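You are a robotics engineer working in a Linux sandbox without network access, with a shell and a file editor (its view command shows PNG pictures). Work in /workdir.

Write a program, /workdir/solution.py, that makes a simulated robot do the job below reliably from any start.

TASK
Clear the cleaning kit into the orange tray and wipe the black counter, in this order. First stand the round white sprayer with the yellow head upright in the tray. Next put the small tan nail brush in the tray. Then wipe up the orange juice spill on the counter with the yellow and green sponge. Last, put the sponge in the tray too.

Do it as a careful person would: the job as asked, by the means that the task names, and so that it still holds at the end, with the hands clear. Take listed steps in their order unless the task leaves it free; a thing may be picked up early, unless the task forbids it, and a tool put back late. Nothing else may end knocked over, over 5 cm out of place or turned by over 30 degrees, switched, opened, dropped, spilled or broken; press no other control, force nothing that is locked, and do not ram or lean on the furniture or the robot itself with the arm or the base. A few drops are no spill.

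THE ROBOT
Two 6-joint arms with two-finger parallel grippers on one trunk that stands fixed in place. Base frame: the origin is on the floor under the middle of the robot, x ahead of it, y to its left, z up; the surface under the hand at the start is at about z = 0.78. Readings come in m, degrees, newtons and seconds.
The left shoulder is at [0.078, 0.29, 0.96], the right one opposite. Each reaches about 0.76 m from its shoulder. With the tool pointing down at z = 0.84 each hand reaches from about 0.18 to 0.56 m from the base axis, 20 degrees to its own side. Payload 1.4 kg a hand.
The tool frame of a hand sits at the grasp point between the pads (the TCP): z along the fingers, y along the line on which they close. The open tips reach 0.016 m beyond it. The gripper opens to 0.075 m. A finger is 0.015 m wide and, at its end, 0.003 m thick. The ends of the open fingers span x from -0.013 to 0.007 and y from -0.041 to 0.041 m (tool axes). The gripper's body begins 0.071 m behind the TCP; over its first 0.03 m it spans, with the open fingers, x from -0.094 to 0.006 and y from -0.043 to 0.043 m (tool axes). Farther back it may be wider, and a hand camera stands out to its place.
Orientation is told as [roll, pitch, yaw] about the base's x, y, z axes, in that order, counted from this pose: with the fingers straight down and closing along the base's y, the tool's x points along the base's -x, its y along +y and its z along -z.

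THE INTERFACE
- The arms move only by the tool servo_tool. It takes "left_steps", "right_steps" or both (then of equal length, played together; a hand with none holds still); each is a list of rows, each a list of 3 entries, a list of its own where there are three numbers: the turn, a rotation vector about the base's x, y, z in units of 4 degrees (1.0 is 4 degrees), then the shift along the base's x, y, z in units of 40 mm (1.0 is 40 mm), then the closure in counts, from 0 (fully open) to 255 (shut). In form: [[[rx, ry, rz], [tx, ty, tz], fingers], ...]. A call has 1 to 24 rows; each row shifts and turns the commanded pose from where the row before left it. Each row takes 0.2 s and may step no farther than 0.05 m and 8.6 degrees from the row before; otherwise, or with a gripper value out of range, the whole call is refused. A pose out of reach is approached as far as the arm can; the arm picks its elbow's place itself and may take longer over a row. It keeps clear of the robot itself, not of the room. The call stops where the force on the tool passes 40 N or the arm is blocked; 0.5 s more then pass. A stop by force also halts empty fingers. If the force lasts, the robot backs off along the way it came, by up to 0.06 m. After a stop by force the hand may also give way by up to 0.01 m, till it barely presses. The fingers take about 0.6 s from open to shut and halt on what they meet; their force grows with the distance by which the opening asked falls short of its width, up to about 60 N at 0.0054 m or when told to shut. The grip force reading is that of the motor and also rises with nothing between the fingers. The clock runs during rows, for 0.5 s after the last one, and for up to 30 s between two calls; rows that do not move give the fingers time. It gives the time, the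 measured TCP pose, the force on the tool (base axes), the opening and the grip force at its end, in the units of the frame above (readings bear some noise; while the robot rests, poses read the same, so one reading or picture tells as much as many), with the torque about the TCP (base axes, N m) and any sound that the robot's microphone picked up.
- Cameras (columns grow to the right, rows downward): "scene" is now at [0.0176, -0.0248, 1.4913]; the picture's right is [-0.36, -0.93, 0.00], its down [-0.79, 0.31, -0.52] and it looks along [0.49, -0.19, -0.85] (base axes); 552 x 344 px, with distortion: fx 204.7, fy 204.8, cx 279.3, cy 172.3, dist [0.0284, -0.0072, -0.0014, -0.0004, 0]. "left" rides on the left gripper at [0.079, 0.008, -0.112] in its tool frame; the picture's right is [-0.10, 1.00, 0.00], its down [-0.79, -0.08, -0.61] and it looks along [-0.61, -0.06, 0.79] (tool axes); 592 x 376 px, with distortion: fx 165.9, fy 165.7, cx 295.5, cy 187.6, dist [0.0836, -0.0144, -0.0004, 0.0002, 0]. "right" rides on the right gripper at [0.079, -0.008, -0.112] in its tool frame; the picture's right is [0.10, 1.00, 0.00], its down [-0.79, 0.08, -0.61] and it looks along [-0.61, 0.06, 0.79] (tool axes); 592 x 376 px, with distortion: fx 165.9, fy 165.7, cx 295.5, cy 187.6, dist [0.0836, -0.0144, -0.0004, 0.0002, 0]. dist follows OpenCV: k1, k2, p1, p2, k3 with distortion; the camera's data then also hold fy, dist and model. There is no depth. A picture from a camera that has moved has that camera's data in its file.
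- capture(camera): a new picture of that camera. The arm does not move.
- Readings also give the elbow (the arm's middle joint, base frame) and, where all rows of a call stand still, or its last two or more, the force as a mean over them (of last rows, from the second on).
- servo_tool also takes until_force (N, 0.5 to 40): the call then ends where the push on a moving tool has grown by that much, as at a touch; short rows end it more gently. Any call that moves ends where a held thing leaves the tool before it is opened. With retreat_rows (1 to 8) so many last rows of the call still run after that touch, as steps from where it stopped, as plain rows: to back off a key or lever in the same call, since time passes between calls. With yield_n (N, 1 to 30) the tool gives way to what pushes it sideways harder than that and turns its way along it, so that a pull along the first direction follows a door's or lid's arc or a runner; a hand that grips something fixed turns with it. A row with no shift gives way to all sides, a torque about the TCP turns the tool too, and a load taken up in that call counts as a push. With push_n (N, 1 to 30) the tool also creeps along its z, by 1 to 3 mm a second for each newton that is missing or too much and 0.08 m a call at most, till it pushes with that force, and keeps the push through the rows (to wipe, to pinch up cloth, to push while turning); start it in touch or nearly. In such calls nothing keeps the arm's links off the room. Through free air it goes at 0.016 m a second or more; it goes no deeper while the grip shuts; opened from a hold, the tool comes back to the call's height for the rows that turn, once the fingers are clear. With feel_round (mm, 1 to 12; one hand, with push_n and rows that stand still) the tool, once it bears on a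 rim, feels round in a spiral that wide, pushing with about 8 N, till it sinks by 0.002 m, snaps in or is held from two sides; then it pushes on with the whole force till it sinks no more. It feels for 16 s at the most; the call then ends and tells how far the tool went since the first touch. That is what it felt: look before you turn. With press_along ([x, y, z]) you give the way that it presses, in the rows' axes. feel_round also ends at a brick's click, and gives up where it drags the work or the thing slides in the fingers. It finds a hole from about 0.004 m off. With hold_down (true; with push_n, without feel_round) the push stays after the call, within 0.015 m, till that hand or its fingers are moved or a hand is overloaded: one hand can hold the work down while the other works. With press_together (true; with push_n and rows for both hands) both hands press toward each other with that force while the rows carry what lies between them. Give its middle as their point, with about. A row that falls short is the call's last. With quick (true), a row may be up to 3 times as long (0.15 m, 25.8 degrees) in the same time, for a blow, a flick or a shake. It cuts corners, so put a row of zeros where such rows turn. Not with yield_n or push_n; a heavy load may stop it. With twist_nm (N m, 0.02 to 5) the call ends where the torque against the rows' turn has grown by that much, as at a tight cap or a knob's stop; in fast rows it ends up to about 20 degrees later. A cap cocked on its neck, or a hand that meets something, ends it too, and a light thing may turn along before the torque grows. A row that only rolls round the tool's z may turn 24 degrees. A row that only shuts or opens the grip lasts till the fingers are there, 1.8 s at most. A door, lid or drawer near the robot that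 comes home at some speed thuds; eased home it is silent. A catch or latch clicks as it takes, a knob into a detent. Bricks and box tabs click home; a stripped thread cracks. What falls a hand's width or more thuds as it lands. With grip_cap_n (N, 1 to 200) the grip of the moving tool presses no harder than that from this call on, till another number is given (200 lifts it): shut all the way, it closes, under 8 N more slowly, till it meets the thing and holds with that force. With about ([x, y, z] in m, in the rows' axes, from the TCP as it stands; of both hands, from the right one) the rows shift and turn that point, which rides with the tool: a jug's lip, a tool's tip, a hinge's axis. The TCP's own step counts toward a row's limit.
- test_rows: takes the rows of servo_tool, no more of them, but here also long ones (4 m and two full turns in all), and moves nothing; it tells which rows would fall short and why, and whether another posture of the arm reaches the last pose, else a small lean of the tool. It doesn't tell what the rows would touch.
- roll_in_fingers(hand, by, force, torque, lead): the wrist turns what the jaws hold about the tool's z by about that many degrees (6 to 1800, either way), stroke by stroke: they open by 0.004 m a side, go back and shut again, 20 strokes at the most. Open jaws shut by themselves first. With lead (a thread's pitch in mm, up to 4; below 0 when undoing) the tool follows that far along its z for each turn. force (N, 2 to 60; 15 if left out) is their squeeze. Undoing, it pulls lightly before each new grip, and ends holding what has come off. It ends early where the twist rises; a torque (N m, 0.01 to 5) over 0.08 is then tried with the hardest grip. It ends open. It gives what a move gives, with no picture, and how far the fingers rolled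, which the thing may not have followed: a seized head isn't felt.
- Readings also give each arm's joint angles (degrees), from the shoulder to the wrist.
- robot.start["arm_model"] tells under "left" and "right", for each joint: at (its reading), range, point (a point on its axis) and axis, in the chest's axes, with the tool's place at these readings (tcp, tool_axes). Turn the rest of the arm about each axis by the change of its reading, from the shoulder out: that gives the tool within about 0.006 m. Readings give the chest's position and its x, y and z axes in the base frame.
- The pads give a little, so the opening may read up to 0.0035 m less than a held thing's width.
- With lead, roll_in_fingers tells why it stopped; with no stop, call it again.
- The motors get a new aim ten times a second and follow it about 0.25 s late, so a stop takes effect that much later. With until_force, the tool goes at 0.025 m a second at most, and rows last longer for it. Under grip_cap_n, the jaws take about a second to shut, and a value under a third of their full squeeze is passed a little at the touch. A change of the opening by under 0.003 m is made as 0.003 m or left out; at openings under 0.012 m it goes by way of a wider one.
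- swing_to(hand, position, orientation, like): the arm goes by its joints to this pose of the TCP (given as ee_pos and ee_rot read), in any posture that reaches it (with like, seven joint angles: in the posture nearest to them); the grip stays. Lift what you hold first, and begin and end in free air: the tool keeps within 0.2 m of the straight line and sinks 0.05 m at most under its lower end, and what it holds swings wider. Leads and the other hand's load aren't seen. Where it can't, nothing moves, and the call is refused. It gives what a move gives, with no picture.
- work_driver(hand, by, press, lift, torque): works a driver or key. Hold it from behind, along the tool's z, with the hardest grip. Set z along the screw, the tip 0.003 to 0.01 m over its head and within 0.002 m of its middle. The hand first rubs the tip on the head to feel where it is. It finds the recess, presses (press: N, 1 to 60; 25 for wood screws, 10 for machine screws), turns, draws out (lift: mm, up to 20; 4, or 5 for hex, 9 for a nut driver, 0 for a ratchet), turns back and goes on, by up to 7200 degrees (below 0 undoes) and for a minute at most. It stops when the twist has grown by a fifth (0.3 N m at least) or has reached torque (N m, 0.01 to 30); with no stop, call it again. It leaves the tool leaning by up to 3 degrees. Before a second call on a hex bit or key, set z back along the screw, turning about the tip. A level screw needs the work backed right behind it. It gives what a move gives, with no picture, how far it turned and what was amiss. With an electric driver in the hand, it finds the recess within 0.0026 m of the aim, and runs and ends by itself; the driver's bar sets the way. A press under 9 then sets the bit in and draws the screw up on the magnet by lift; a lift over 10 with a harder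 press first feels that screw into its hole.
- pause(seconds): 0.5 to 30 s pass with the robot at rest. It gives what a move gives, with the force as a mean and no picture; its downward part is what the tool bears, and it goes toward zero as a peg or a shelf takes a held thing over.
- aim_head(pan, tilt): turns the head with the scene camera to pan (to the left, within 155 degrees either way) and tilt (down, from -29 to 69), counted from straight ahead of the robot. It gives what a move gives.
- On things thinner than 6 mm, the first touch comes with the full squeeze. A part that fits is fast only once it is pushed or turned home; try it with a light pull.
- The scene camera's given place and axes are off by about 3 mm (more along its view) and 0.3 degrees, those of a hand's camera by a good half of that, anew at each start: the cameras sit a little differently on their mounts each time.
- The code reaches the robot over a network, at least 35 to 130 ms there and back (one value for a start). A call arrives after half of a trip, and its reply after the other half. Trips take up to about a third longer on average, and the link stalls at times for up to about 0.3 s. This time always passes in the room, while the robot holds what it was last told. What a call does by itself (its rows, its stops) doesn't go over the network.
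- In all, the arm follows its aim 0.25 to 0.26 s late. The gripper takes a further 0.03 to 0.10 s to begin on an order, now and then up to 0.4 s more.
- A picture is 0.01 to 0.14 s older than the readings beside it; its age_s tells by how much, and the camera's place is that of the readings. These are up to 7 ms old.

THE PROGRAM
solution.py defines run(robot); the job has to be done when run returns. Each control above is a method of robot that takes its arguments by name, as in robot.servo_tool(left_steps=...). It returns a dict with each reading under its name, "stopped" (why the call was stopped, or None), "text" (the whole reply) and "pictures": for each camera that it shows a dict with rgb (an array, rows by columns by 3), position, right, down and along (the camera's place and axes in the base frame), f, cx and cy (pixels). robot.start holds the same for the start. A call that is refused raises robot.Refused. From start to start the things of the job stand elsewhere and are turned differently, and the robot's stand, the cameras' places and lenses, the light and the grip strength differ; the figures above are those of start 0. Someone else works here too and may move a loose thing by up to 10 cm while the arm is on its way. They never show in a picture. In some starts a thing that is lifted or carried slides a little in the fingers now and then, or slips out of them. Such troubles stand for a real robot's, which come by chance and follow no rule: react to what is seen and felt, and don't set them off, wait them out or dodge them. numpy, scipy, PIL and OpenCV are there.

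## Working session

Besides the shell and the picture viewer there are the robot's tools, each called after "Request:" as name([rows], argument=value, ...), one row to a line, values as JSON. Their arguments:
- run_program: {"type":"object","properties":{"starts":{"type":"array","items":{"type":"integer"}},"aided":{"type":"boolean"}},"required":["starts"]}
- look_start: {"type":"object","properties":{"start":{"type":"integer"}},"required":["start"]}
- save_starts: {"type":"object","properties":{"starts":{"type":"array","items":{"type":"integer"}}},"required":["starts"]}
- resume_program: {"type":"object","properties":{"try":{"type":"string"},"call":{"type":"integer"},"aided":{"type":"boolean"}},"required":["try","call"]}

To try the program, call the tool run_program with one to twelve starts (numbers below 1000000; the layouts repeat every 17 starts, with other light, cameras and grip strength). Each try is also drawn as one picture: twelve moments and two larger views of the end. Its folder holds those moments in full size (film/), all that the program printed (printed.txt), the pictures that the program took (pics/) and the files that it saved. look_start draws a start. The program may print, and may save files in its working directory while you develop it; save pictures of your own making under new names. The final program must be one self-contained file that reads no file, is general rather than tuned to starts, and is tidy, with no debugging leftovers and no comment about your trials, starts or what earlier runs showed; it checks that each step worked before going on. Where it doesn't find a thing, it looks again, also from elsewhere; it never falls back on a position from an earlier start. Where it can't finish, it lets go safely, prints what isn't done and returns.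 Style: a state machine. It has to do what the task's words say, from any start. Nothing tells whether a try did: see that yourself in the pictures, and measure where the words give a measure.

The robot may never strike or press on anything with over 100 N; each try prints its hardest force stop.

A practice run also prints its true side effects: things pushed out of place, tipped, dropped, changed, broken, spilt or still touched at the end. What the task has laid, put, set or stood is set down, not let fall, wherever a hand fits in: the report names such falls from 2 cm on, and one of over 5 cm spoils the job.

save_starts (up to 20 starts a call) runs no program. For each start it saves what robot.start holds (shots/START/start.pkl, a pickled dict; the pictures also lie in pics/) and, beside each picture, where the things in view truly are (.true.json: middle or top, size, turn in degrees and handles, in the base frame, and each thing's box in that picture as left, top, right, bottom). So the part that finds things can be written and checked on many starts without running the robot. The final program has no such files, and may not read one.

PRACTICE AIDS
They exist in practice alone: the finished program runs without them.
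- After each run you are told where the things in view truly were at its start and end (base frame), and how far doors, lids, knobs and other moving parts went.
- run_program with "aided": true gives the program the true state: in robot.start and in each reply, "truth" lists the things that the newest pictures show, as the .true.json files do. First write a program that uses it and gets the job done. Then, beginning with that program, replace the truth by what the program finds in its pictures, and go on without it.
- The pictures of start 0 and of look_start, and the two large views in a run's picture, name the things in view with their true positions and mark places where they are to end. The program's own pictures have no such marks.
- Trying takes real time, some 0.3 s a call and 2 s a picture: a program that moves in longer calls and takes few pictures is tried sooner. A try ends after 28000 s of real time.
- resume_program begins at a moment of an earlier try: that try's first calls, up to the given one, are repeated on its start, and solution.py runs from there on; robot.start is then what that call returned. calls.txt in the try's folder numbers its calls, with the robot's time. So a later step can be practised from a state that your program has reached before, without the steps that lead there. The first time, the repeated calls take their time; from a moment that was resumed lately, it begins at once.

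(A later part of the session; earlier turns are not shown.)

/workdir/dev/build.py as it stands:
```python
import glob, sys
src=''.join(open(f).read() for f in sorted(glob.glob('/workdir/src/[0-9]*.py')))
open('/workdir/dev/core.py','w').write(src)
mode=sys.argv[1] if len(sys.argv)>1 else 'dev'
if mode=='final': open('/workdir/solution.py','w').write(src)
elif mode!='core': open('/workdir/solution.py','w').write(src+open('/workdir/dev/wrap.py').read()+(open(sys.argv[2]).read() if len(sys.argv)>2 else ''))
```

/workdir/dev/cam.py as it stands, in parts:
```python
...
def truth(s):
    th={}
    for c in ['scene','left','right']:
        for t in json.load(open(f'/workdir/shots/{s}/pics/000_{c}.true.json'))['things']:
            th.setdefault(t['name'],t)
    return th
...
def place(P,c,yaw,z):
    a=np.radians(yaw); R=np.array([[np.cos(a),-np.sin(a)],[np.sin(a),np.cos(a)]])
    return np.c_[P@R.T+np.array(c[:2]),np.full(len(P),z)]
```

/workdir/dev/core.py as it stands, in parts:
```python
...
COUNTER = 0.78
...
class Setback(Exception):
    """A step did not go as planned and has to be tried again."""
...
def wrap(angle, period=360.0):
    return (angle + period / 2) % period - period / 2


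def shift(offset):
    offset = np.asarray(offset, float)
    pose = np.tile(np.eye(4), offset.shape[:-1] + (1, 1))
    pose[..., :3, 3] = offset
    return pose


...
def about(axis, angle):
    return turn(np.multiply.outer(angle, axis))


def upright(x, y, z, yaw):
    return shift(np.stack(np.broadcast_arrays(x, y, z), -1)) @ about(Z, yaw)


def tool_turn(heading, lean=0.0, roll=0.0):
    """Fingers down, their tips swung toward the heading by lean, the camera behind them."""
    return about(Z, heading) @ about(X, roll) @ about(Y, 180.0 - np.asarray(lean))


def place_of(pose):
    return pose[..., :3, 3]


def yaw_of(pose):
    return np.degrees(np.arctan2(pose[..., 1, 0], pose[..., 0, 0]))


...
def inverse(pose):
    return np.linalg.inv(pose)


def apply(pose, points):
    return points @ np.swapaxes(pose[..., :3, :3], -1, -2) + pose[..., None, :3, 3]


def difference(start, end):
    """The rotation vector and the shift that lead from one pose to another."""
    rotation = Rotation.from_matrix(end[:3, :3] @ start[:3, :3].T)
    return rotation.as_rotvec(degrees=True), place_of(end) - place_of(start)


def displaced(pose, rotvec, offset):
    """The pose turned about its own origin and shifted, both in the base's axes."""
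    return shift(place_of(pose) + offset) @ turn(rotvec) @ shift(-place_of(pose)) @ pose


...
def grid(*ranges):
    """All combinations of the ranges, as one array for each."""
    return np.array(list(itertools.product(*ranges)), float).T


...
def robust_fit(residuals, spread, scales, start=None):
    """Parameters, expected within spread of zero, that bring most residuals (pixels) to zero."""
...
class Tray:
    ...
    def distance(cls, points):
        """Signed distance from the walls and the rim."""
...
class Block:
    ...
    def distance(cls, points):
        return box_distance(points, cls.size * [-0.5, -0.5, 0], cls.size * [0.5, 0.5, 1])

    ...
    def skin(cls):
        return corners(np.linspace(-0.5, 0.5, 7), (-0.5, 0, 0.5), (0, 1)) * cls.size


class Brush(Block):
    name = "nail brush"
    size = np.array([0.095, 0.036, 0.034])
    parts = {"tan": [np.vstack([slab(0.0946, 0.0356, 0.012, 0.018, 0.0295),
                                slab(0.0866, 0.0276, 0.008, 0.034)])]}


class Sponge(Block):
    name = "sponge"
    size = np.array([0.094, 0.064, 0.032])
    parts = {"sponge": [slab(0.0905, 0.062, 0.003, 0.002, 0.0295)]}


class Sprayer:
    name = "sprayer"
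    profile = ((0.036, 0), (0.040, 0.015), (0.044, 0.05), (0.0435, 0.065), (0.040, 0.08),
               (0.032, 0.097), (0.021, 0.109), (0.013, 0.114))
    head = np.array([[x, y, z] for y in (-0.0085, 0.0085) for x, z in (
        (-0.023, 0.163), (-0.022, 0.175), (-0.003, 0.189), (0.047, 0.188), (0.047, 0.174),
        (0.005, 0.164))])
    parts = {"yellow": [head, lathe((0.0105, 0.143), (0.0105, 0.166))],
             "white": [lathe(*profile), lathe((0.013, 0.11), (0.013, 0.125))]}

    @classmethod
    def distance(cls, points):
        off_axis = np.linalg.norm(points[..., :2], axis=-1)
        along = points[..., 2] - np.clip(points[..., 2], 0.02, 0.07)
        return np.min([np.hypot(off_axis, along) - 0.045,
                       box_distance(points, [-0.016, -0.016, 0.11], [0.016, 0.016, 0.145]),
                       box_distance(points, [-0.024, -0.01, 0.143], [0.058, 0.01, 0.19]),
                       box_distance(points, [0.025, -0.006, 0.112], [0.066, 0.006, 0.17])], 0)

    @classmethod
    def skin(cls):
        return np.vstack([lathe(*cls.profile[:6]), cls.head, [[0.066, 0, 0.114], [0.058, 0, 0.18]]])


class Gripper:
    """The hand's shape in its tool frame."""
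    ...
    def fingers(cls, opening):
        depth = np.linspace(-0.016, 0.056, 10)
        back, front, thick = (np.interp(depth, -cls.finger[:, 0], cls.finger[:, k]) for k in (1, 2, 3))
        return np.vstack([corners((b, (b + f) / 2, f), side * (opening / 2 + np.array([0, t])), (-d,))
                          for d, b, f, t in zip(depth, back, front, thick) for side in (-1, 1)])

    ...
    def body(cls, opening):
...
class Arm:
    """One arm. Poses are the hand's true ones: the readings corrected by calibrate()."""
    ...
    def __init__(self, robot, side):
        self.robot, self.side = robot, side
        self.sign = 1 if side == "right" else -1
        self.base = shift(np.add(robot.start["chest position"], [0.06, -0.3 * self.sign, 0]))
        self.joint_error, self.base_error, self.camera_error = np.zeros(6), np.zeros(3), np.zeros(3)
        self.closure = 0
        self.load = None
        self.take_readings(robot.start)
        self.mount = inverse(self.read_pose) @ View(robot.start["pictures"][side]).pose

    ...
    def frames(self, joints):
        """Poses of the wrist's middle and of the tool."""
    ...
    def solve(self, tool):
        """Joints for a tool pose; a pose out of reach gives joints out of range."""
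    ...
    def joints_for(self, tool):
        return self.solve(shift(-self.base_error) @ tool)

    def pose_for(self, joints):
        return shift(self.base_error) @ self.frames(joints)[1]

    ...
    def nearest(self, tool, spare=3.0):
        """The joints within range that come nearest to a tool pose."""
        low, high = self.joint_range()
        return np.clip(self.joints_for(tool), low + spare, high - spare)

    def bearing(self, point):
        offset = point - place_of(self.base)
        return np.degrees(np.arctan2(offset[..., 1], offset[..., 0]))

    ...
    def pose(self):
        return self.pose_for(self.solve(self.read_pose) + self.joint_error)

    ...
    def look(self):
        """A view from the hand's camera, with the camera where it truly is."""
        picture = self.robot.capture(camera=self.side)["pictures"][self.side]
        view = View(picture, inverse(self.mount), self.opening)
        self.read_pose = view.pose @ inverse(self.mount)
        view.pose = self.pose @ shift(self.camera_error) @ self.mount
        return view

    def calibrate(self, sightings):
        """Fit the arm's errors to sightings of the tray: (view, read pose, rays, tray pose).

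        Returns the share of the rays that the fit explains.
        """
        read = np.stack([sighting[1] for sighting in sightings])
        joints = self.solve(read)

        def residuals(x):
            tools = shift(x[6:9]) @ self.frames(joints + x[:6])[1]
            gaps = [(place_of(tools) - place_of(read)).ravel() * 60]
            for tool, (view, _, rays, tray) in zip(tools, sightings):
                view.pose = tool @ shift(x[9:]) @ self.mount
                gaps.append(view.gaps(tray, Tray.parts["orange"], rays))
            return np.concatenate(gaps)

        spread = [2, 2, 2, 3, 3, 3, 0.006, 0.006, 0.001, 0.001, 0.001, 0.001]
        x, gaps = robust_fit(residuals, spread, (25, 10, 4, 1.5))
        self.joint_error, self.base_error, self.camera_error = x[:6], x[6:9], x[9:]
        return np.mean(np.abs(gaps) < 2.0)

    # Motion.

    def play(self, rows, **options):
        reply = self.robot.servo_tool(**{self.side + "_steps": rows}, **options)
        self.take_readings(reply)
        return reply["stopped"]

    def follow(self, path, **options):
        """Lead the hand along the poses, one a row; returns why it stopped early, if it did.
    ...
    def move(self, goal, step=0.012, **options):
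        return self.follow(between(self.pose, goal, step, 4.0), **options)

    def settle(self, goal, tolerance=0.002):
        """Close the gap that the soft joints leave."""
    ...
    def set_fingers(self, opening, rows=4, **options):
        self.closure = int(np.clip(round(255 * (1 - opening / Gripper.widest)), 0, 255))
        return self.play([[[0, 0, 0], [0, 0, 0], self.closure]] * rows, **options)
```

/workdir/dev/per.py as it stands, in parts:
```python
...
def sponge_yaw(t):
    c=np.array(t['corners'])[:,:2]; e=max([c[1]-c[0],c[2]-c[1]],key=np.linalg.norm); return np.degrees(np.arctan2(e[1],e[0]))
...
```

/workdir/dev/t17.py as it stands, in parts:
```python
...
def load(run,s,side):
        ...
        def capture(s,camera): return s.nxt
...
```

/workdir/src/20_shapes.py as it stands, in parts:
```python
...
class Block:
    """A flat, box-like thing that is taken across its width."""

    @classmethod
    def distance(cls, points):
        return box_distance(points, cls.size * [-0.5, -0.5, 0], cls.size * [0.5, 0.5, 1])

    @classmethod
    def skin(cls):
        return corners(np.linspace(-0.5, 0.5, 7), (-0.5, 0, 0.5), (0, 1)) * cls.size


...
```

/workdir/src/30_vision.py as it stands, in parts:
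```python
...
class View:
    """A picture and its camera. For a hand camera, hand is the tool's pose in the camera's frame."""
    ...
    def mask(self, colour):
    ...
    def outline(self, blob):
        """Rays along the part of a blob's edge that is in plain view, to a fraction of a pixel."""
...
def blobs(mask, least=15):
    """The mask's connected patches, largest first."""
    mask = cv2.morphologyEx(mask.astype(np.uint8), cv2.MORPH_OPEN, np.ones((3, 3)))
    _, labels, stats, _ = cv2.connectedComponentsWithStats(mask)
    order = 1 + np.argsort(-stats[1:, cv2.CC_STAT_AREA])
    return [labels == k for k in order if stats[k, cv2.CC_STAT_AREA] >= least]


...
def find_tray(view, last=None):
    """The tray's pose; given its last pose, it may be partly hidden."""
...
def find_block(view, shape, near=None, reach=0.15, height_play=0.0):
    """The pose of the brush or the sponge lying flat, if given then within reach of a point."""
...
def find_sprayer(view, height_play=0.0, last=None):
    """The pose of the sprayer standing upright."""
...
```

```bash
cd /workdir; python3 - <<'E'
p='/workdir/src/40_arm.py'; s=open(p).read()
s=s.replace('''        self.joint_error, self.base_error, self.camera_error = np.zeros(6), np.zeros(3), np.zeros(3)
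''','''        self.joint_error, self.base_error = np.zeros(6), np.zeros(3)
''')
s=s.replace("view.pose = self.pose @ shift(self.camera_error) @ self.mount","view.pose = self.pose @ self.mount")
a=s.index("    def calibrate("); b=s.index("    # Motion.")
s=s[:a]+'''    def calibrate(self, sightings, tray):
        """Fit the arm's errors to sightings of the tray, each (view, pose as read, outline rays).

        Returns the share of the rays that the fit explains.
        """
        read = np.stack([sighting[1] for sighting in sightings])
        joints = self.solve(read)

        def errors(x):
            """The readings are off mainly in orientation, so the base makes up for the place."""
            return x[:6], x[6:] + place_of(read - self.frames(joints + x[:6])[1]).mean(0)

        def residuals(x):
            self.joint_error, self.base_error = errors(x)
            gaps = []
            for tool, (view, _, rays) in zip(self.pose_for(joints + x[:6]), sightings):
                view.pose = tool @ self.mount
                gaps.append(view.gaps(tray, Tray.parts["orange"], rays[::3]))
            return np.concatenate(gaps)

        _, gaps = robust_fit(residuals, (0.6, 0.6, 0.6, 3, 3, 3, 0.008, 0.008, 0.005), (25, 10, 4, 1.5))
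        return np.mean(np.abs(gaps) < 2.0)

'''+s[b:]
open(p,'w').write(s)
E
cat > src/50_plans.py <<'E'
# ---------------------------------------------------------------- plans
# "things" maps each shape that stands on the counter or in the tray to its pose.

HOVER = 0.07      # the hand looks at a thing from this far before it takes it
OVER_RIM = 0.08   # a lift that takes a thing clear over the tray's rim


def clearance(points, things):
    """For each set of points, its least distance from the things."""
    gaps = [shape.distance(apply(inverse(pose), points)).min(-1) for shape, pose in things.items()]
    return np.min([np.ones(points.shape[:-2]), *gaps], 0)


def without(things, *shapes):
    return {shape: pose for shape, pose in things.items() if shape not in shapes}


def raised(pose, height):
    return shift(Z * height) @ pose


def backed(tool, distance):
    return tool @ shift(-Z * distance)


def plan_route(arm, goal, things, lowest=0.0):
    """The lowest way to a tool pose that keeps the hand and its load well clear of everything."""
    start, best, best_room = arm.pose, None, -np.inf
    for height in [lowest] + [h for h in np.arange(0.86, 1.13, 0.02) if h > lowest]:
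        ends = [raised(pose, max(0.0, height - pose[2, 3])) for pose in (start, goal)]
        stations = np.array([arm.joints_for(start), *arm.nearest(np.array(ends)), arm.nearest(goal, 1.0)])
        joints = []
        for first, last in zip(stations, stations[1:]):
            length = np.linalg.norm(place_of(arm.pose_for(last) - arm.pose_for(first)))
            count = int(np.ceil(max(np.abs(last - first).max() / 6.5, length / 0.028) - 0.1))
            joints.extend(np.linspace(first, last, count + 1)[1:])
        path = arm.pose_for(np.array(joints + [stations[-1]]))
        tools = np.concatenate([[start], path])
        points = arm.skin(tools, arm.opening)
        if arm.load:
            points = np.concatenate([points, apply(tools @ arm.held, arm.load.skin())], -2)
        gaps = np.minimum(clearance(points, things), points[..., 2].min(-1) - COUNTER)
        room = gaps.min() - min(0.028, gaps[0] - 0.003, gaps[-1] - 0.003)
        if room >= 0:
            return path
        if room > best_room and gaps[1:].min() > min(0.01, gaps[0]):
            best, best_room = path, room
    if best is None:
        raise Setback(f"the {arm.side} hand finds no free way")
    return best


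def grips_of(shape):
    """The tool poses that take a thing, in its frame, and how awkward each is."""
    if shape is Sprayer:
        heading, lean = grid((0, 180), range(10, 55, 5))
        return shift([0.003, 0, 0.182]) @ tool_turn(heading, lean), abs(lean - 25) + heading / 6
    heading, lean, roll, back = grid((0, 180), range(-20, 55, 5), range(-15, 16, 3), (0, 0.01, 0.02))
    tools = tool_turn(0.0, lean, roll)
    lowest = apply(tools, Gripper.fingers(shape.size[1]))[..., 2].min(-1)
    height = shape.fingertips_at - lowest - 0.0003 * abs(roll)
    ahead = -back - 0.008 * np.sin(np.radians(lean))
    return (upright(0, 0, 0, heading) @ upright(ahead, 0, height, 0) @ tools,
            abs(lean - 10) + 4 * abs(roll) + 1200 * back)


def plan_grips(arm, shape, things):
    """The grips with which the arm can take a thing where it lies, best first."""
    grips, cost = grips_of(shape)
    tools = things[shape] @ grips
    margin = np.min([arm.margin(pose) for pose in (
        tools, backed(tools, HOVER), raised(tools, OVER_RIM if shape is Sprayer else 0.04))], 0)
    grips, tools, cost = grips[margin > 2], tools[margin > 2], (cost + np.maximum(10 - margin, 0))[margin > 2]
    points = arm.skin(tools, shape.approach_opening)
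    room = np.minimum(clearance(points, without(things, shape)),
                      apply(tools, Gripper.body(0))[..., 2].min(-1) - COUNTER - 0.01)
    cost = cost + 3000 * np.maximum(0.012 - room, 0)
    return [grips[k] for k in np.argsort(cost) if room[k] > 0.003]


def plan_spots(arm, shape, held, things):
    """Poses in the tray for a thing held like that, and how much room each leaves round it."""
    x, y, yaw = grid(np.arange(-0.09, 0.091, 0.01), np.arange(-0.06, 0.061, 0.01), range(0, 360, 15))
    spots = things[Tray] @ upright(x, y, Tray.floor, yaw)
    others = without(things, shape)
    room = clearance(apply(spots, shape.skin()), others)
    spots, room = spots[room > 0.002], room[room > 0.002]
    tools = spots @ inverse(held)
    reached = np.minimum(arm.margin(tools), arm.margin(raised(tools, OVER_RIM))) > 4
    spots, room, tools = spots[reached], room[reached], tools[reached]
    for height in (0, OVER_RIM / 2):
        room = np.minimum(room, clearance(arm.skin(raised(tools, height), shape.release_opening), others))
    return spots[room > 0.002], room[room > 0.002]


def plan_spot(arm, shape, held, things):
    """Where in the tray to set a held thing down; None if there is no room for it."""
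    spots, room = plan_spots(arm, shape, held, things)
    if len(spots) == 0:
        return None
    tools = spots @ inverse(held)
    twist = np.abs(arm.joints_for(tools)[:, 5])
    from_left_arm = np.linalg.norm(place_of(spots)[:, :2] - [0.06, 0.3], axis=1)
    if shape is Sprayer:
        score = np.minimum(room, 0.013) + 0.2 * from_left_arm - 0.0001 * twist
    elif shape is Brush:
        score = np.minimum(room, 0.010) + 0.5 * np.minimum(room_for_sponge(arm, spots, things), 0.015)
    else:
        score = room - 0.00002 * twist
    return spots[np.argmax(score)]


def room_for_sponge(arm, brush_spots, things):
    """For each spot of the brush, the most room that the sponge would still find."""
    grip = shift([0, 0, 0.027]) @ tool_turn(0.0, 20.0)
    spots, room = plan_spots(arm, Sponge, inverse(grip), without(things, Brush))
    best = np.zeros(len(brush_spots))
    points = np.vstack([Sponge.skin()[1::2], apply(grip, Gripper.fingers(Sponge.release_opening)[:36])])
    for k in np.argsort(-room)[:120:2]:
        gaps = Brush.distance(apply(inverse(brush_spots) @ spots[k], points)).min(-1)
        best = np.maximum(best, np.minimum(gaps, room[k]))
    return best


def plan_tray_views(arm, things):
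    """Tool poses from which the hand's camera sees the whole tray from different sides."""
    middle, views = place_of(things[Tray]), []
    for aside in (45, 0, -45):
        heading = arm.bearing(middle) + aside * arm.sign
        height, lean = grid((0.99, 1.02, 1.05), (10, 15, 20, 25, 30, 35, 40))
        back = np.multiply.outer((height - 0.84) * np.tan(np.radians(lean)) + 0.01, X)
        tools = upright(*middle[:2], height, heading) @ shift(-back) @ tool_turn(0.0, lean)
        usable = (arm.margin(tools) > 6) & (clearance(arm.skin(tools, Gripper.widest), things) > 0.04)
        views.extend(tools[usable][:1])
    return views


E
python3 - <<'E'
p='/workdir/src/20_shapes.py'; s=open(p).read()
s=s.replace('''    size = np.array([0.095, 0.036, 0.034])
''','''    size = np.array([0.095, 0.036, 0.034])
    approach_opening, release_opening, fingertips_at = 0.062, 0.048, 0.008
''')
s=s.replace('''    size = np.array([0.094, 0.064, 0.032])
''','''    size = np.array([0.094, 0.064, 0.032])
    approach_opening, release_opening, fingertips_at = 0.075, 0.072, 0.010
''')
s=s.replace('''    name = "sprayer"
''','''    name = "sprayer"
    approach_opening, release_opening = 0.06, 0.05
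''')
open(p,'w').write(s)
E
python3 dev/build.py core
cat > dev/t19.py <<'E'
import sys,time; sys.path.insert(0,'dev')
from core import *
import pickle
from cam import truth
from per import sponge_yaw
np.set_printoptions(precision=1,suppress=True,linewidth=190)
def things_of(s):
    th=truth(s)
    return {Tray:upright(*th['orange tray']['centre'][:2],COUNTER,th['orange tray']['yaw']),Brush:upright(*th['nail brush']['centre'][:2],COUNTER,th['nail brush']['yaw']),Sponge:upright(*th['sponge']['centre'][:2],COUNTER,sponge_yaw(th['sponge'])),Sprayer:upright(*th['water sprayer']['centre'][:2],COUNTER,90)}
def desc(g):
    z=g[:3,2]; y=g[:3,1]; return 'lean %3.0f roll %3.0f x%3.0f z%3.0f'%(np.degrees(np.arcsin(-g[2,0]))*1,np.degrees(np.arcsin(y[2])),g[0,3]*1e3,g[2,3]*1e3)
if __name__=='__main__':
  for s in range(17):
    class R: start=pickle.load(open(f'shots/{s}/start.pkl','rb'))
    L,Rr=Arm(R,'left'),Arm(R,'right'); T=things_of(s); out=[]; t=time.process_time()
    out.append('%d %d'%(len(plan_tray_views(L,T)),len(plan_tray_views(Rr,T))))
    for sh,A in((Sprayer,Rr),(Brush,L),(Sponge,L)):
        G=plan_grips(A,sh,T)
        if not G: out.append('NOGRIP'); continue
        sp=plan_spot(A,sh,inverse(G[0]),T); o=desc(G[0])
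        if sp is None: out.append(o+' NOSPOT'); continue
        rel=inverse(T[Tray])@sp; tool=sp@G[0]; oth=without(T,sh)
        out.append(o+' -> %3.0f %3.0f %4.0f r%2.0f'%(rel[0,3]*1e3,rel[1,3]*1e3,yaw_of(tool@about(Z,180.)),1e3*min(clearance(A.skin(tool,sh.release_opening),oth),clearance(apply(sp,sh.skin()),oth)))); T[sh]=sp
    print('%2d'%s,' | '.join(out),'%.1fs'%(time.process_time()-t))
E
python3 dev/t19.py
```

```text
 0 3 3 | NOGRIP | lean  10 roll   0 x -1 z 25 -> -70 -20  -86 r14 | lean  35 roll   0 x  5 z 27 ->  30   0  -86 r25 1.0s
 1 3 3 | NOGRIP | lean  10 roll   0 x  1 z 25 -> -60  20  -40 r11 | lean  25 roll   0 x  3 z 27 ->  40   0  -10 r26 1.5s
 2 3 3 | NOGRIP | lean  10 roll   0 x -1 z 25 -> -70 -20  -15 r11 | lean  10 roll  15 x -1 z 31 ->  30  10 -108 r24 0.9s
 3 3 3 | lean  30 roll   0 x  3 z182 -> -60 -30   45 r16 | lean  10 roll   0 x  1 z 25 ->  50  40 -105 r10 | lean  15 roll   0 x  2 z 27 NOSPOT 1.4s
 4 3 3 | NOGRIP | lean  10 roll   0 x -1 z 25 -> -60  20  -31 r11 | lean  35 roll   0 x  5 z 27 ->  40   0   -1 r24 1.5s
 5 3 3 | NOGRIP | lean  10 roll   0 x  1 z 25 -> -70 -20  -23 r11 | lean  25 roll   0 x  3 z 27 ->  30   0   -8 r29 0.9s
 6 3 3 | NOGRIP | lean  10 roll   0 x  1 z 25 -> -70 -20   -8 r11 | lean  15 roll   0 x  2 z 27 ->  30   0   -8 r27 1.8s
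 7 3 3 | NOGRIP | lean  10 roll   0 x  1 z 25 -> -70 -20  -15 r11 | lean  10 roll   0 x  1 z 27 ->  40   0    0 r28 1.6s
 8 3 3 | NOGRIP | lean  10 roll   0 x  1 z 25 -> -70 -20   -9 r11 | lean  25 roll   0 x  3 z 27 ->  30   0    6 r29 1.7s
 9 3 3 | lean  30 roll   0 x  3 z182 ->  60  30   46 r16 | lean  10 roll   0 x  1 z 25 -> -50  30   61 r12 | lean  10 roll   0 x  1 z 27 -> -60 -40  -89 r 3 1.4s
10 3 3 | NOGRIP | lean  10 roll   0 x  1 z 25 -> -70 -20  -15 r11 | lean  45 roll   0 x  6 z 26 ->  20 -10    0 r24 0.9s
11 3 3 | NOGRIP | lean  10 roll   0 x  1 z 25 -> -70 -20  -15 r11 | lean  15 roll   0 x  2 z 27 ->  30   0  -15 r27 1.3s
12 3 3 | NOGRIP | lean  10 roll   0 x -1 z 25 -> -70 -20  -15 r11 | lean  20 roll   0 x  3 z 27 ->  30   0    0 r28 1.3s
13 3 3 | NOGRIP | lean  10 roll   0 x -1 z 25 -> -70 -20  -15 r11 | lean  25 roll   0 x  3 z 27 ->  30   0    0 r29 1.3s
14 3 3 | NOGRIP | lean  10 roll   0 x  1 z 25 -> -70 -20  -20 r11 | lean  10 roll   0 x  1 z 27 ->  40   0   -5 r28 1.8s
15 3 3 | NOGRIP | lean  10 roll   0 x  1 z 25 -> -70 -20  -15 r11 | lean  20 roll   0 x  3 z 27 ->  30   0    0 r28 1.4s
16 3 3 | NOGRIP | lean  10 roll   0 x  1 z 25 -> -70 -20  -15 r11 | lean  30 roll   0 x  4 z 27 ->  30   0    0 r30 0.9s
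```

```bash
cd /workdir; cat > dev/t20.py <<'E'
import sys; sys.path.insert(0,'dev')
from t19 import *
print([tuple((place_of(things_of(s)[Sprayer])[:2]*100).round()) for s in range(17)])
class R: start=pickle.load(open(f'shots/0/start.pkl','rb'))
A=Arm(R,'right')
for xy in((.46,-.27),(.4,-.3),(.36,-.22),(.52,-.3)):
  for h in(90,70,-90):
    for lean in(0,20,35,50,65):
        t=upright(*xy,.962,0)@tool_turn(h,lean); print(xy,h,lean,A.joints_for(t).round(),[int(A.margin(p)) for p in(t,raised(t,.02),raised(t,.05),raised(t,.08),backed(t,.05),backed(t,.07))])
E
python3 dev/t20.py
```

```text
[(np.float64(46.0), np.float64(-27.0)), (np.float64(46.0), np.float64(-22.0)), (np.float64(46.0), np.float64(-27.0)), (np.float64(36.0), np.float64(-22.0)), (np.float64(46.0), np.float64(-22.0)), (np.float64(41.0), np.float64(-32.0)), (np.float64(41.0), np.float64(-22.0)), (np.float64(36.0), np.float64(-27.0)), (np.float64(36.0), np.float64(-27.0)), (np.float64(36.0), np.float64(-22.0)), (np.float64(46.0), np.float64(-27.0)), (np.float64(41.0), np.float64(-27.0)), (np.float64(41.0), np.float64(-27.0)), (np.float64(46.0), np.float64(-22.0)), (np.float64(36.0), np.float64(-27.0)), (np.float64(41.0), np.float64(-27.0)), (np.float64(46.0), np.float64(-27.0))]
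(0.46, -0.27) 90 0 [ 10.  31.  70.  80.  90. -80.] [8, 3, -4, -14, -4, -11]
(0.46, -0.27) 90 20 [  2.  29.  71.  79.  70. -88.] [8, 4, -4, -13, -4, -10]
(0.46, -0.27) 90 35 [ -4.  30.  71.  81.  55. -95.] [6, 1, -5, -15, -7, -13]
(0.46, -0.27) 90 50 [ -10.   34.   70.   87.   41. -105.] [1, -3, -11, -20, -14, -21]
(0.46, -0.27) 90 65 [ -14.   42.   66.  100.   29. -121.] [-11, -16, -23, -32, -29, -36]
(0.46, -0.27) 70 0 [ 10.  35.  63.  82.  90. -60.] [6, 0, -7, -22, -7, -15]
(0.46, -0.27) 70 20 [  2.  25.  77.  70.  72. -67.] [17, 13, 5, -3, 6, 0]
(0.46, -0.27) 70 35 [ -4.  21.  85.  63.  57. -71.] [25, 20, 13, 5, 13, 7]
(0.46, -0.27) 70 50 [-10.  19.  93.  56.  41. -74.] [31, 27, 20, 13, 17, 10]
(0.46, -0.27) 70 65 [-15.  20.  99.  51.  25. -78.] [23, 23, 23, 19, 15, 7]
(0.46, -0.27) -90 0 [-2. 29. 72. 79. 90. 88.] [9, 4, -3, -13, -3, -9]
(0.46, -0.27) -90 20 [  6.  31.  69.  83. 110.  97.] [4, 0, -8, -19, -8, -15]
(0.46, -0.27) -90 35 [ 13.  35.  65.  89. 124. 105.] [-1, -6, -14, -26, -16, -25]
(0.46, -0.27) -90 50 [ 18.  41.  60.  99. 137. 117.] [-11, -16, -25, -42, -29, -43]
(0.46, -0.27) -90 65 [ 22.  51.  52. 116. 147. 134.] [-28, -32, -42, -55, -53, -56]
(0.4, -0.3) 90 0 [  7.  16.  91.  73.  90. -83.] [14, 9, 2, -4, 2, -1]
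(0.4, -0.3) 90 20 [ -3.  15.  90.  75.  70. -93.] [12, 7, 0, -6, 0, -4]
(0.4, -0.3) 90 35 [ -10.   18.   89.   80.   56. -102.] [8, 3, -3, -11, -5, -10]
(0.4, -0.3) 90 50 [ -16.   24.   86.   88.   43. -114.] [0, -4, -11, -18, -14, -20]
(0.4, -0.3) 90 65 [ -21.   33.   83.  102.   32. -133.] [-14, -18, -25, -32, -28, -33]
(0.4, -0.3) 70 0 [  7.  19.  87.  74.  90. -63.] [13, 8, 1, -5, 1, -3]
(0.4, -0.3) 70 20 [ -3.  12.  94.  67.  71. -71.] [20, 16, 9, 1, 8, 4]
(0.4, -0.3) 70 35 [-10.  10.  99.  64.  56. -78.] [24, 19, 12, 5, 11, 5]
(0.4, -0.3) 70 50 [-17.  10. 103.  63.  40. -85.] [25, 20, 14, 7, 9, 3]
(0.4, -0.3) 70 65 [-23.  14. 106.  66.  25. -97.] [21, 17, 10, 3, 0, -6]
(0.4, -0.3) -90 0 [-7. 16. 91. 73. 90. 83.] [14, 9, 2, -4, 2, -1]
(0.4, -0.3) -90 20 [  3.  15.  90.  75. 110.  93.] [12, 7, 0, -6, 0, -4]
(0.4, -0.3) -90 35 [ 10.  18.  89.  80. 124. 102.] [8, 3, -3, -10, -5, -10]
(0.4, -0.3) -90 50 [ 16.  24.  86.  88. 137. 114.] [0, -4, -11, -18, -14, -20]
(0.4, -0.3) -90 65 [ 21.  33.  83. 102. 148. 133.] [-14, -18, -24, -32, -28, -33]
(0.36, -0.22) 90 0 [ 22.  12.  96.  72.  90. -68.] [15, 10, 4, -3, 4, 0]
(0.36, -0.22) 90 20 [ 12.   6. 101.  68.  70. -77.] [19, 15, 8, 1, 7, 2]
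(0.36, -0.22) 90 35 [  4.   6. 104.  68.  55. -85.] [20, 15, 8, 1, 7, 1]
(0.36, -0.22) 90 50 [ -4.   8. 106.  70.  40. -96.] [17, 13, 6, 0, 1, -4]
(0.36, -0.22) 90 65 [ -10.   15.  106.   79.   27. -112.] [5, 4, -2, -9, -9, -15]
(0.36, -0.22) 70 0 [ 21.  14.  92.  73.  90. -49.] [14, 10, 3, -4, 3, -1]
(0.36, -0.22) 70 20 [ 12.   4. 104.  61.  73. -56.] [26, 22, 15, 8, 15, 10]
(0.36, -0.22) 70 35 [  5.  -2. 113.  53.  59. -60.] [34, 30, 23, 16, 21, 16]
(0.36, -0.22) 70 50 [ -3.  -5. 121.  45.  43. -64.] [40, 38, 31, 24, 25, 18]
(0.36, -0.22) 70 65 [-10.  -6. 128.  37.  27. -67.] [24, 24, 24, 24, 23, 14]
(0.36, -0.22) -90 0 [  7.   7. 102.  72.  90.  97.] [16, 11, 4, -2, 4, 0]
(0.36, -0.22) -90 20 [ 18.  11.  95.  80. 109. 109.] [8, 3, -3, -10, -3, -8]
(0.36, -0.22) -90 35 [ 25.  18.  90.  89. 121. 120.] [-1, -5, -12, -19, -13, -19]
(0.36, -0.22) -90 50 [ 31.  26.  84. 101. 131. 133.] [-14, -17, -23, -31, -25, -31]
(0.36, -0.22) -90 65 [ 35.  37.  79. 115. 138. 149.] [-31, -31, -37, -44, -39, -45]
(0.52, -0.3) 90 0 [  5.  49.  39.  92.  90. -85.] [-4, -13, -21, -24, -21, -23]
(0.52, -0.3) 90 20 [ -2.  49.  37.  94.  70. -92.] [-6, -17, -22, -25, -23, -25]
(0.52, -0.3) 90 35 [ -7.  53.  33.  99.  55. -99.] [-11, -23, -25, -28, -26, -29]
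(0.52, -0.3) 90 50 [ -12.   62.   21.  111.   42. -109.] [-23, -28, -31, -34, -33, -36]
(0.52, -0.3) 90 65 [ -16.   71.   14.  126.   29. -124.] [-38, -40, -43, -46, -46, -48]
(0.52, -0.3) 70 0 [  5.  62.  14. 104.  90. -65.] [-16, -18, -20, -23, -20, -22]
(0.52, -0.3) 70 20 [ -2.  43.  48.  82.  71. -71.] [5, 0, -16, -19, -12, -19]
(0.52, -0.3) 70 35 [ -7.  38.  60.  74.  56. -75.] [14, 9, 0, -16, 0, -5]
(0.52, -0.3) 70 50 [-12.  35.  69.  67.  41. -78.] [20, 16, 8, -1, 6, 0]
(0.52, -0.3) 70 65 [-17.  36.  75.  62.  25. -82.] [23, 21, 14, 6, 5, -2]
(0.52, -0.3) -90 0 [-5. 49. 39. 92. 90. 85.] [-4, -13, -21, -24, -21, -23]
(0.52, -0.3) -90 20 [  2.  49.  37.  94. 110.  92.] [-6, -17, -22, -25, -23, -25]
(0.52, -0.3) -90 35 [  7.  53.  33.  99. 125.  99.] [-11, -23, -25, -28, -26, -29]
(0.52, -0.3) -90 50 [ 12.  62.  21. 111. 138. 109.] [-23, -28, -31, -34, -33, -36]
(0.52, -0.3) -90 65 [ 16.  71.  14. 126. 151. 124.] [-38, -40, -43, -46, -46, -48]
```

```bash
cd /workdir; python3 - <<'E'
p='/workdir/src/20_shapes.py'; s=open(p).read()
s=s.replace('''    """A flat, box-like thing that is taken across its width."""
''','''    """A flat, box-like thing that is taken across its width."""
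    approach = shift([0, 0, -0.07])
''')
s=s.replace('''    approach_opening, release_opening = 0.06, 0.05
''','''    approach_opening, release_opening = 0.06, 0.05
    approach = shift([0.04, 0, -0.045])
''')
open(p,'w').write(s)
p='/workdir/src/50_plans.py'; s=open(p).read()
s=s.replace('''HOVER = 0.07      # the hand looks at a thing from this far before it takes it
''','')
s=s.replace('''def backed(tool, distance):
    return tool @ shift(-Z * distance)


''','')
s=s.replace('''        ends = [raised(pose, max(0.0, height - pose[2, 3])) for pose in (start, goal)]
        stations = np.array([arm.joints_for(start), *arm.nearest(np.array(ends)), arm.nearest(goal, 1.0)])
''','''        stations = [arm.joints_for(start), joints_above(arm, start, height, goal),
                    joints_above(arm, goal, height, start), arm.nearest(goal, 1.0)]
''')
s=s.replace('''def plan_route(''','''def joints_above(arm, tool, height, toward):
    """The tool raised to a height and, as far as its reach demands, turned like another pose."""
    rotvec = np.outer(np.linspace(0, 1, 6), difference(tool, toward)[0])
    poses = displaced(tool, rotvec, Z * max(0.0, height - tool[2, 3]))
    return arm.nearest(poses[np.argmax(np.minimum(arm.margin(poses), 2.0))], 1.0)


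def plan_route(''')
s=s.replace('''        heading, lean = grid((0, 180), range(10, 55, 5))
        return shift([0.003, 0, 0.182]) @ tool_turn(heading, lean), abs(lean - 25) + heading / 6
''','''        heading, skew, lean = grid((0, 180), range(-30, 31, 5), range(15, 50, 5))
        return (shift([0.003, 0, 0.182]) @ tool_turn(heading + skew, lean),
                abs(lean - 30) + 1.5 * abs(skew) + heading / 6)
''')
s=s.replace("abs(lean - 10) + 4","abs(lean - 20) + 4")
s=s.replace('''        tools, backed(tools, HOVER), raised(tools, OVER_RIM if shape is Sprayer else 0.04))], 0)''','''        tools, tools @ shape.approach, raised(tools, 0.02))], 0)''')
s=s.replace('''    for k in np.argsort(-room)[:120:2]:''','''    roomy = np.flatnonzero(room > 0.008)
    for k in roomy[::1 + len(roomy) // 80]:''')
open(p,'w').write(s)
E
sed -i "s/out.append('%d %d'/T0=dict(T); out.append('%d %d'/; s/sp=plan_spot(A,sh,inverse(G\[0\]),T); o=desc(G\[0\])/g=G[0]; o=desc(g); sk=wrap(yaw_of(g),180); o+=' sk%3.0f'%sk; G=[about(Z,-sk)@g]; sp=plan_spot(A,sh,inverse(G[0]),T)/; s/'lean %3.0f roll %3.0f x%3.0f z%3.0f'/'l%3.0f r%3.0f x%3.0f z%3.0f'/" dev/t19.py; python3 dev/build.py core; python3 dev/t19.py
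```

```text
 0 3 3 | l 30 r  0 x  3 z182 sk-10 ->  60 -30   19 r15 | l 20 r  0 x -3 z 25 sk  0 -> -50  40    4 r13 | l 35 r  0 x  5 z 27 sk  0 -> -40 -30    4 r 6 1.3s
 1 3 3 | l 30 r  0 x  3 z182 sk  0 -> -60 -30   35 r16 | l 20 r  0 x  3 z 25 sk  0 ->  60 -50 -100 r 5 | l 20 r  0 x  3 z 27 sk  0 ->  50  30 -100 r11 1.1s
 2 3 3 | l 30 r  0 x  3 z182 sk-10 ->  60  30   30 r15 | l 20 r  0 x  3 z 25 sk  0 -> -50  40  -75 r11 | l 20 r-12 x  3 z 31 sk  4 -> -30 -30  -75 r 6 1.2s
 3 3 3 | l 30 r  0 x  3 z182 sk  0 -> -60 -30   45 r16 | l 20 r  0 x  3 z 25 sk  0 ->  60 -50  -90 r 5 | l 20 r  0 x  3 z 27 sk  0 ->  50  30  -90 r11 1.3s
 4 3 3 | l 30 r  0 x  3 z182 sk  0 -> -60 -30   29 r15 | l 20 r  0 x -3 z 25 sk  0 ->  50 -40  -76 r11 | l 35 r  0 x  5 z 27 sk  0 ->  30  30  -91 r 5 1.2s
 5 3 3 | l 30 r  0 x  3 z182 sk-10 ->  60  30   22 r15 | l 20 r  0 x  3 z 25 sk  0 -> -50  40  -83 r11 | l 25 r  0 x  3 z 27 sk  0 -> -30 -30  -98 r 6 1.3s
 6 3 3 | l 30 r  0 x  3 z182 sk  0 ->  60  30   37 r15 | l 20 r  0 x  3 z 25 sk  0 -> -50  40  -68 r11 | l 20 r  0 x  3 z 27 sk  0 -> -30 -30  -68 r 7 1.1s
 7 3 3 | l 30 r  0 x  3 z182 sk  0 ->  60  30   30 r15 | l 20 r  0 x  3 z 25 sk  0 -> -50  40  -75 r11 | l 20 r  0 x  3 z 27 sk  0 -> -30 -30  -75 r 7 1.3s
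 8 3 3 | l 30 r  0 x  3 z182 sk  0 ->  60  30   36 r15 | l 20 r  0 x  3 z 25 sk  0 -> -50  40  -69 r11 | l 20 r  0 x  3 z 27 sk  0 -> -30 -30  -69 r 7 1.4s
 9 3 3 | l 30 r  0 x  3 z182 sk  0 ->  60  30   46 r16 | l 20 r  0 x  3 z 25 sk  0 -> -60  50  -89 r 5 | l 20 r  0 x  3 z 27 sk  0 -> -50 -30  -89 r11 1.2s
10 3 3 | l 30 r  0 x  3 z182 sk-10 ->  60  30   30 r15 | l 20 r  0 x  3 z 25 sk  0 -> -50  40  -75 r11 | l 45 r  0 x  6 z 26 sk  0 -> -20 -30    0 r 4 1.2s
11 3 3 | l 30 r  0 x  3 z182 sk  0 ->  60  30   30 r15 | l 20 r  0 x  3 z 25 sk  0 -> -50  40  -75 r11 | l 20 r  0 x  3 z 27 sk  0 -> -30 -30  -75 r 7 1.3s
12 3 3 | l 30 r  0 x  3 z182 sk  0 ->  60  30   30 r15 | l 20 r  0 x  3 z 25 sk  0 -> -50  40  -75 r11 | l 20 r  0 x  3 z 27 sk  0 -> -30 -30  -75 r 7 1.2s
13 3 3 | l 30 r  0 x  3 z182 sk  0 ->  60  10   30 r17 | l 20 r  0 x -3 z 25 sk  0 -> -50 -40  -90 r13 | l 20 r  0 x  3 z 27 sk  0 -> -50  30  -90 r 8 1.1s
14 3 3 | l 30 r  0 x  3 z182 sk  0 ->  60  30   25 r15 | l 20 r  0 x  3 z 25 sk  0 -> -50  40  -80 r11 | l 20 r  0 x  3 z 27 sk  0 -> -30 -30  -80 r 7 1.3s
15 3 3 | l 30 r  0 x  3 z182 sk  0 ->  60  30   30 r15 | l 20 r  0 x  3 z 25 sk  0 -> -50  40  -75 r11 | l 20 r  0 x  3 z 27 sk  0 -> -30 -30  -75 r 7 1.1s
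16 3 3 | l 30 r  0 x  3 z182 sk-10 ->  60  30   30 r15 | l 20 r  0 x  3 z 25 sk  0 -> -50  40  -75 r11 | l 30 r  0 x  4 z 27 sk  0 -> -30 -30  -90 r 6 1.1s
```

```bash
cd /workdir; cat > src/60_job.py <<'E'
# ---------------------------------------------------------------- the job

def standing(pose, height=COUNTER):
    return upright(pose[0, 3], pose[1, 3], height, yaw_of(pose))


def aligned(pose, like):
    """A block looks the same turned by half a turn: take the turn that is nearer to a known pose."""
    return pose if pose[:3, 0] @ like[:3, 0] >= 0 else pose @ about(Z, 180.0)


def in_tray(pose, tray):
    return bool(np.all(np.abs(place_of(inverse(tray) @ pose)[:2]) < Tray.half_floor))


class Job:
    def __init__(self, robot):
        self.robot = robot
        self.left, self.right = Arm(robot, "left"), Arm(robot, "right")
        self.things = {}
        self.calibrated = set()

    # Looking.

    def scene(self):
        return View(self.robot.capture(camera="scene")["pictures"]["scene"])

    def note(self, shape, pose):
        inside = shape is not Tray and in_tray(pose, self.things[Tray])
        self.things[shape] = standing(pose, COUNTER + Tray.floor * inside)

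    def take_stock(self, view):
        self.things = {}
        tray = find_tray(view)
        if tray is None:
            return
        self.note(Tray, tray)
        for shape, pose in ((Sprayer, find_sprayer(view)), (Brush, find_block(view, Brush)),
                            (Sponge, find_block(view, Sponge))):
            if pose is not None:
                self.note(shape, pose)

    def look_closely(self, arm, shape):
        """A thing's pose as the hand's camera sees it, height included."""
        view, last = arm.look(), self.things[shape]
        if shape is Sprayer:
            pose = find_sprayer(view, 0.008, last)
        else:
            pose = find_block(view, shape, place_of(last), height_play=0.008)
        if pose is None:
            raise Setback(f"the {shape.name} is not where it was")
        pose = pose if shape is Sprayer else aligned(pose, last)
        self.note(shape, pose)
        return pose

    # Moving.

    def travel(self, arm, goal, lowest=0.0):
        stopped = arm.follow(plan_route(arm, goal, without(self.things, arm.load), lowest))
        if stopped:
            raise Setback(stopped)

    def park(self, arm, lowest=0.0):
        goal = shift([0.25, -0.46 * arm.sign, 1.03]) @ tool_turn(-40.0 * arm.sign, 12.0)
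        if np.linalg.norm(place_of(goal - arm.pose)) > 0.04:
            self.travel(arm, goal, lowest)

    def calibrate(self, arm):
        sightings = []
        for tool in plan_tray_views(arm, self.things):
            self.travel(arm, tool)
            view = arm.look()
            patches = blobs(view.mask("orange"), 500)
            if patches:
                sightings.append((view, arm.read_pose, view.outline(patches[0])))
        share = arm.calibrate(sightings, self.things[Tray])
        print("calibrated", arm.side, share, arm.joint_error, arm.base_error)
        self.calibrated.add(arm)

    def pick(self, arm, shape):
        arm.set_fingers(shape.approach_opening, 1, grip_cap_n=200)
        for _ in range(4):
            grips = plan_grips(arm, shape, self.things)
            if not grips:
                raise Setback(f"the {shape.name} is out of reach")
            grip, expected = grips[0], self.things[shape]
            self.travel(arm, expected @ grip @ shape.approach)
            seen = self.look_closely(arm, shape)
            rotvec, offset = difference(expected, seen)
            print("seen", shape.name, rotvec, offset)
            if np.linalg.norm(offset) < 0.025 and np.linalg.norm(rotvec) < 15:
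                break
        near = shift(0.55 * place_of(shape.approach))
        arm.move(seen @ grip @ near)
        arm.settle(seen @ grip @ near)
        again = self.look_closely(arm, shape)
        print("again", difference(seen, again))
        seen = again
        arm.move(seen @ grip, 0.007)
        print("at grip", difference(seen @ grip, arm.pose))
        arm.settle(seen @ grip, 0.003)
        print("at grip", difference(seen @ grip, arm.pose))
        arm.look()
        arm.set_fingers(0.0, 6, grip_cap_n=shape.squeeze)
        print("opening", arm.opening)
        arm.look()
        held = inverse(seen) @ arm.pose
        held = shift([0, -held[1, 3], 0]) @ held
        held = about(Z, -wrap(yaw_of(held), 180)) @ held
        arm.load, arm.held = shape, inverse(held)
        arm.move(raised(arm.pose, 0.03), 0.008)
        arm.look()

    def put_in_tray(self, arm):
        shape = arm.load
        spot = plan_spot(arm, shape, arm.held, self.things)
        tool = spot @ inverse(arm.held)
        print("spot", shape.name, place_of(spot), yaw_of(spot))
        self.travel(arm, raised(tool, OVER_RIM))
        arm.look()
        arm.move(raised(tool, 0.02))
        arm.settle(raised(tool, 0.02))
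        arm.move(raised(tool, -0.003), 0.005)
        print("down", difference(tool, arm.pose), arm.force)
        arm.look()
        arm.set_fingers(shape.release_opening, 4)
        arm.load = None
        self.things[shape] = spot
        arm.look()
        arm.move(arm.pose @ shape.approach)
        arm.look()


E
python3 - <<'E'
p='/workdir/src/20_shapes.py'; s=open(p).read()
s=s.replace("    size = np.array([0.095, 0.036, 0.034])\n","    size = np.array([0.095, 0.036, 0.034])\n    squeeze = 200\n")
s=s.replace("    size = np.array([0.094, 0.064, 0.032])\n","    size = np.array([0.094, 0.064, 0.032])\n    squeeze = 15\n")
s=s.replace('''    name = "sprayer"\n''','''    name = "sprayer"\n    squeeze = 200\n''')
open(p,'w').write(s)
E
cat > dev/wrap.py <<'E'


# ================================================================ DEV WRAPPER
import pickle, traceback, time
np.set_printoptions(precision=4, suppress=True, linewidth=200)


class Logged:
    def __init__(self, robot):
        self._robot, self.start, self.Refused = robot, robot.start, robot.Refused
        self.log = [("start", {}, robot.start)]

    def __getattr__(self, name):
        def call(**kw):
            reply = getattr(self._robot, name)(**kw)
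            self.log.append((name, kw, reply))
            n = len(self.log) - 1
            if name == "capture":
                print(f"  #{n} capture {kw['camera']}")
            else:
                side = "left" if "left_steps" in kw else "right" if "right_steps" in kw else kw.get("hand", "left")
                extra = [l for l in reply["text"].split("\n") if not any(l.startswith(k) for k in ("time_s", "left_", "right_", "chest", "head")) and "joints allow" not in l]
                opts = {k: v for k, v in kw.items() if not k.endswith("steps")}
                print(f"  #{n} t{reply.get('time_s')} {name[:5]} {side[0]} x{len(kw.get(side + '_steps', []))} {opts or ''}", *(reply.get(side + k) for k in ("_ee_pos", "_ee_rot", "_wrist_force", "_opening", "_grip_force")), reply.get("stopped") or "", extra or "")
            return reply
        return call


def _wrapped(inner):
    def run(robot):
        logged = Logged(robot)
        try:
            inner(logged)
        except Exception:
            print(traceback.format_exc())
        finally:
            print("cpu", time.process_time())
            pickle.dump(logged.log, open("log.pkl", "wb"))
    return run


if "run" in globals():
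    run = _wrapped(run)
E
cat > dev/x1.py <<'E'

@_wrapped
def run(robot):
    J=Job(robot)
    J.park(J.right,1.04); J.park(J.left)
    robot.aim_head(pan=0,tilt=55)
    J.take_stock(J.scene()); print({k.name:(place_of(v),yaw_of(v)) for k,v in J.things.items()})
    J.calibrate(J.right); J.pick(J.right,Sprayer); J.put_in_tray(J.right); J.park(J.right); J.scene()
    J.calibrate(J.left); J.pick(J.left,Brush); J.put_in_tray(J.left); J.park(J.left); J.scene()
    J.pick(J.left,Sponge); J.scene()
E
python3 dev/build.py dev dev/x1.py; python3 -c "import solution"
```

```text
(no output)
```

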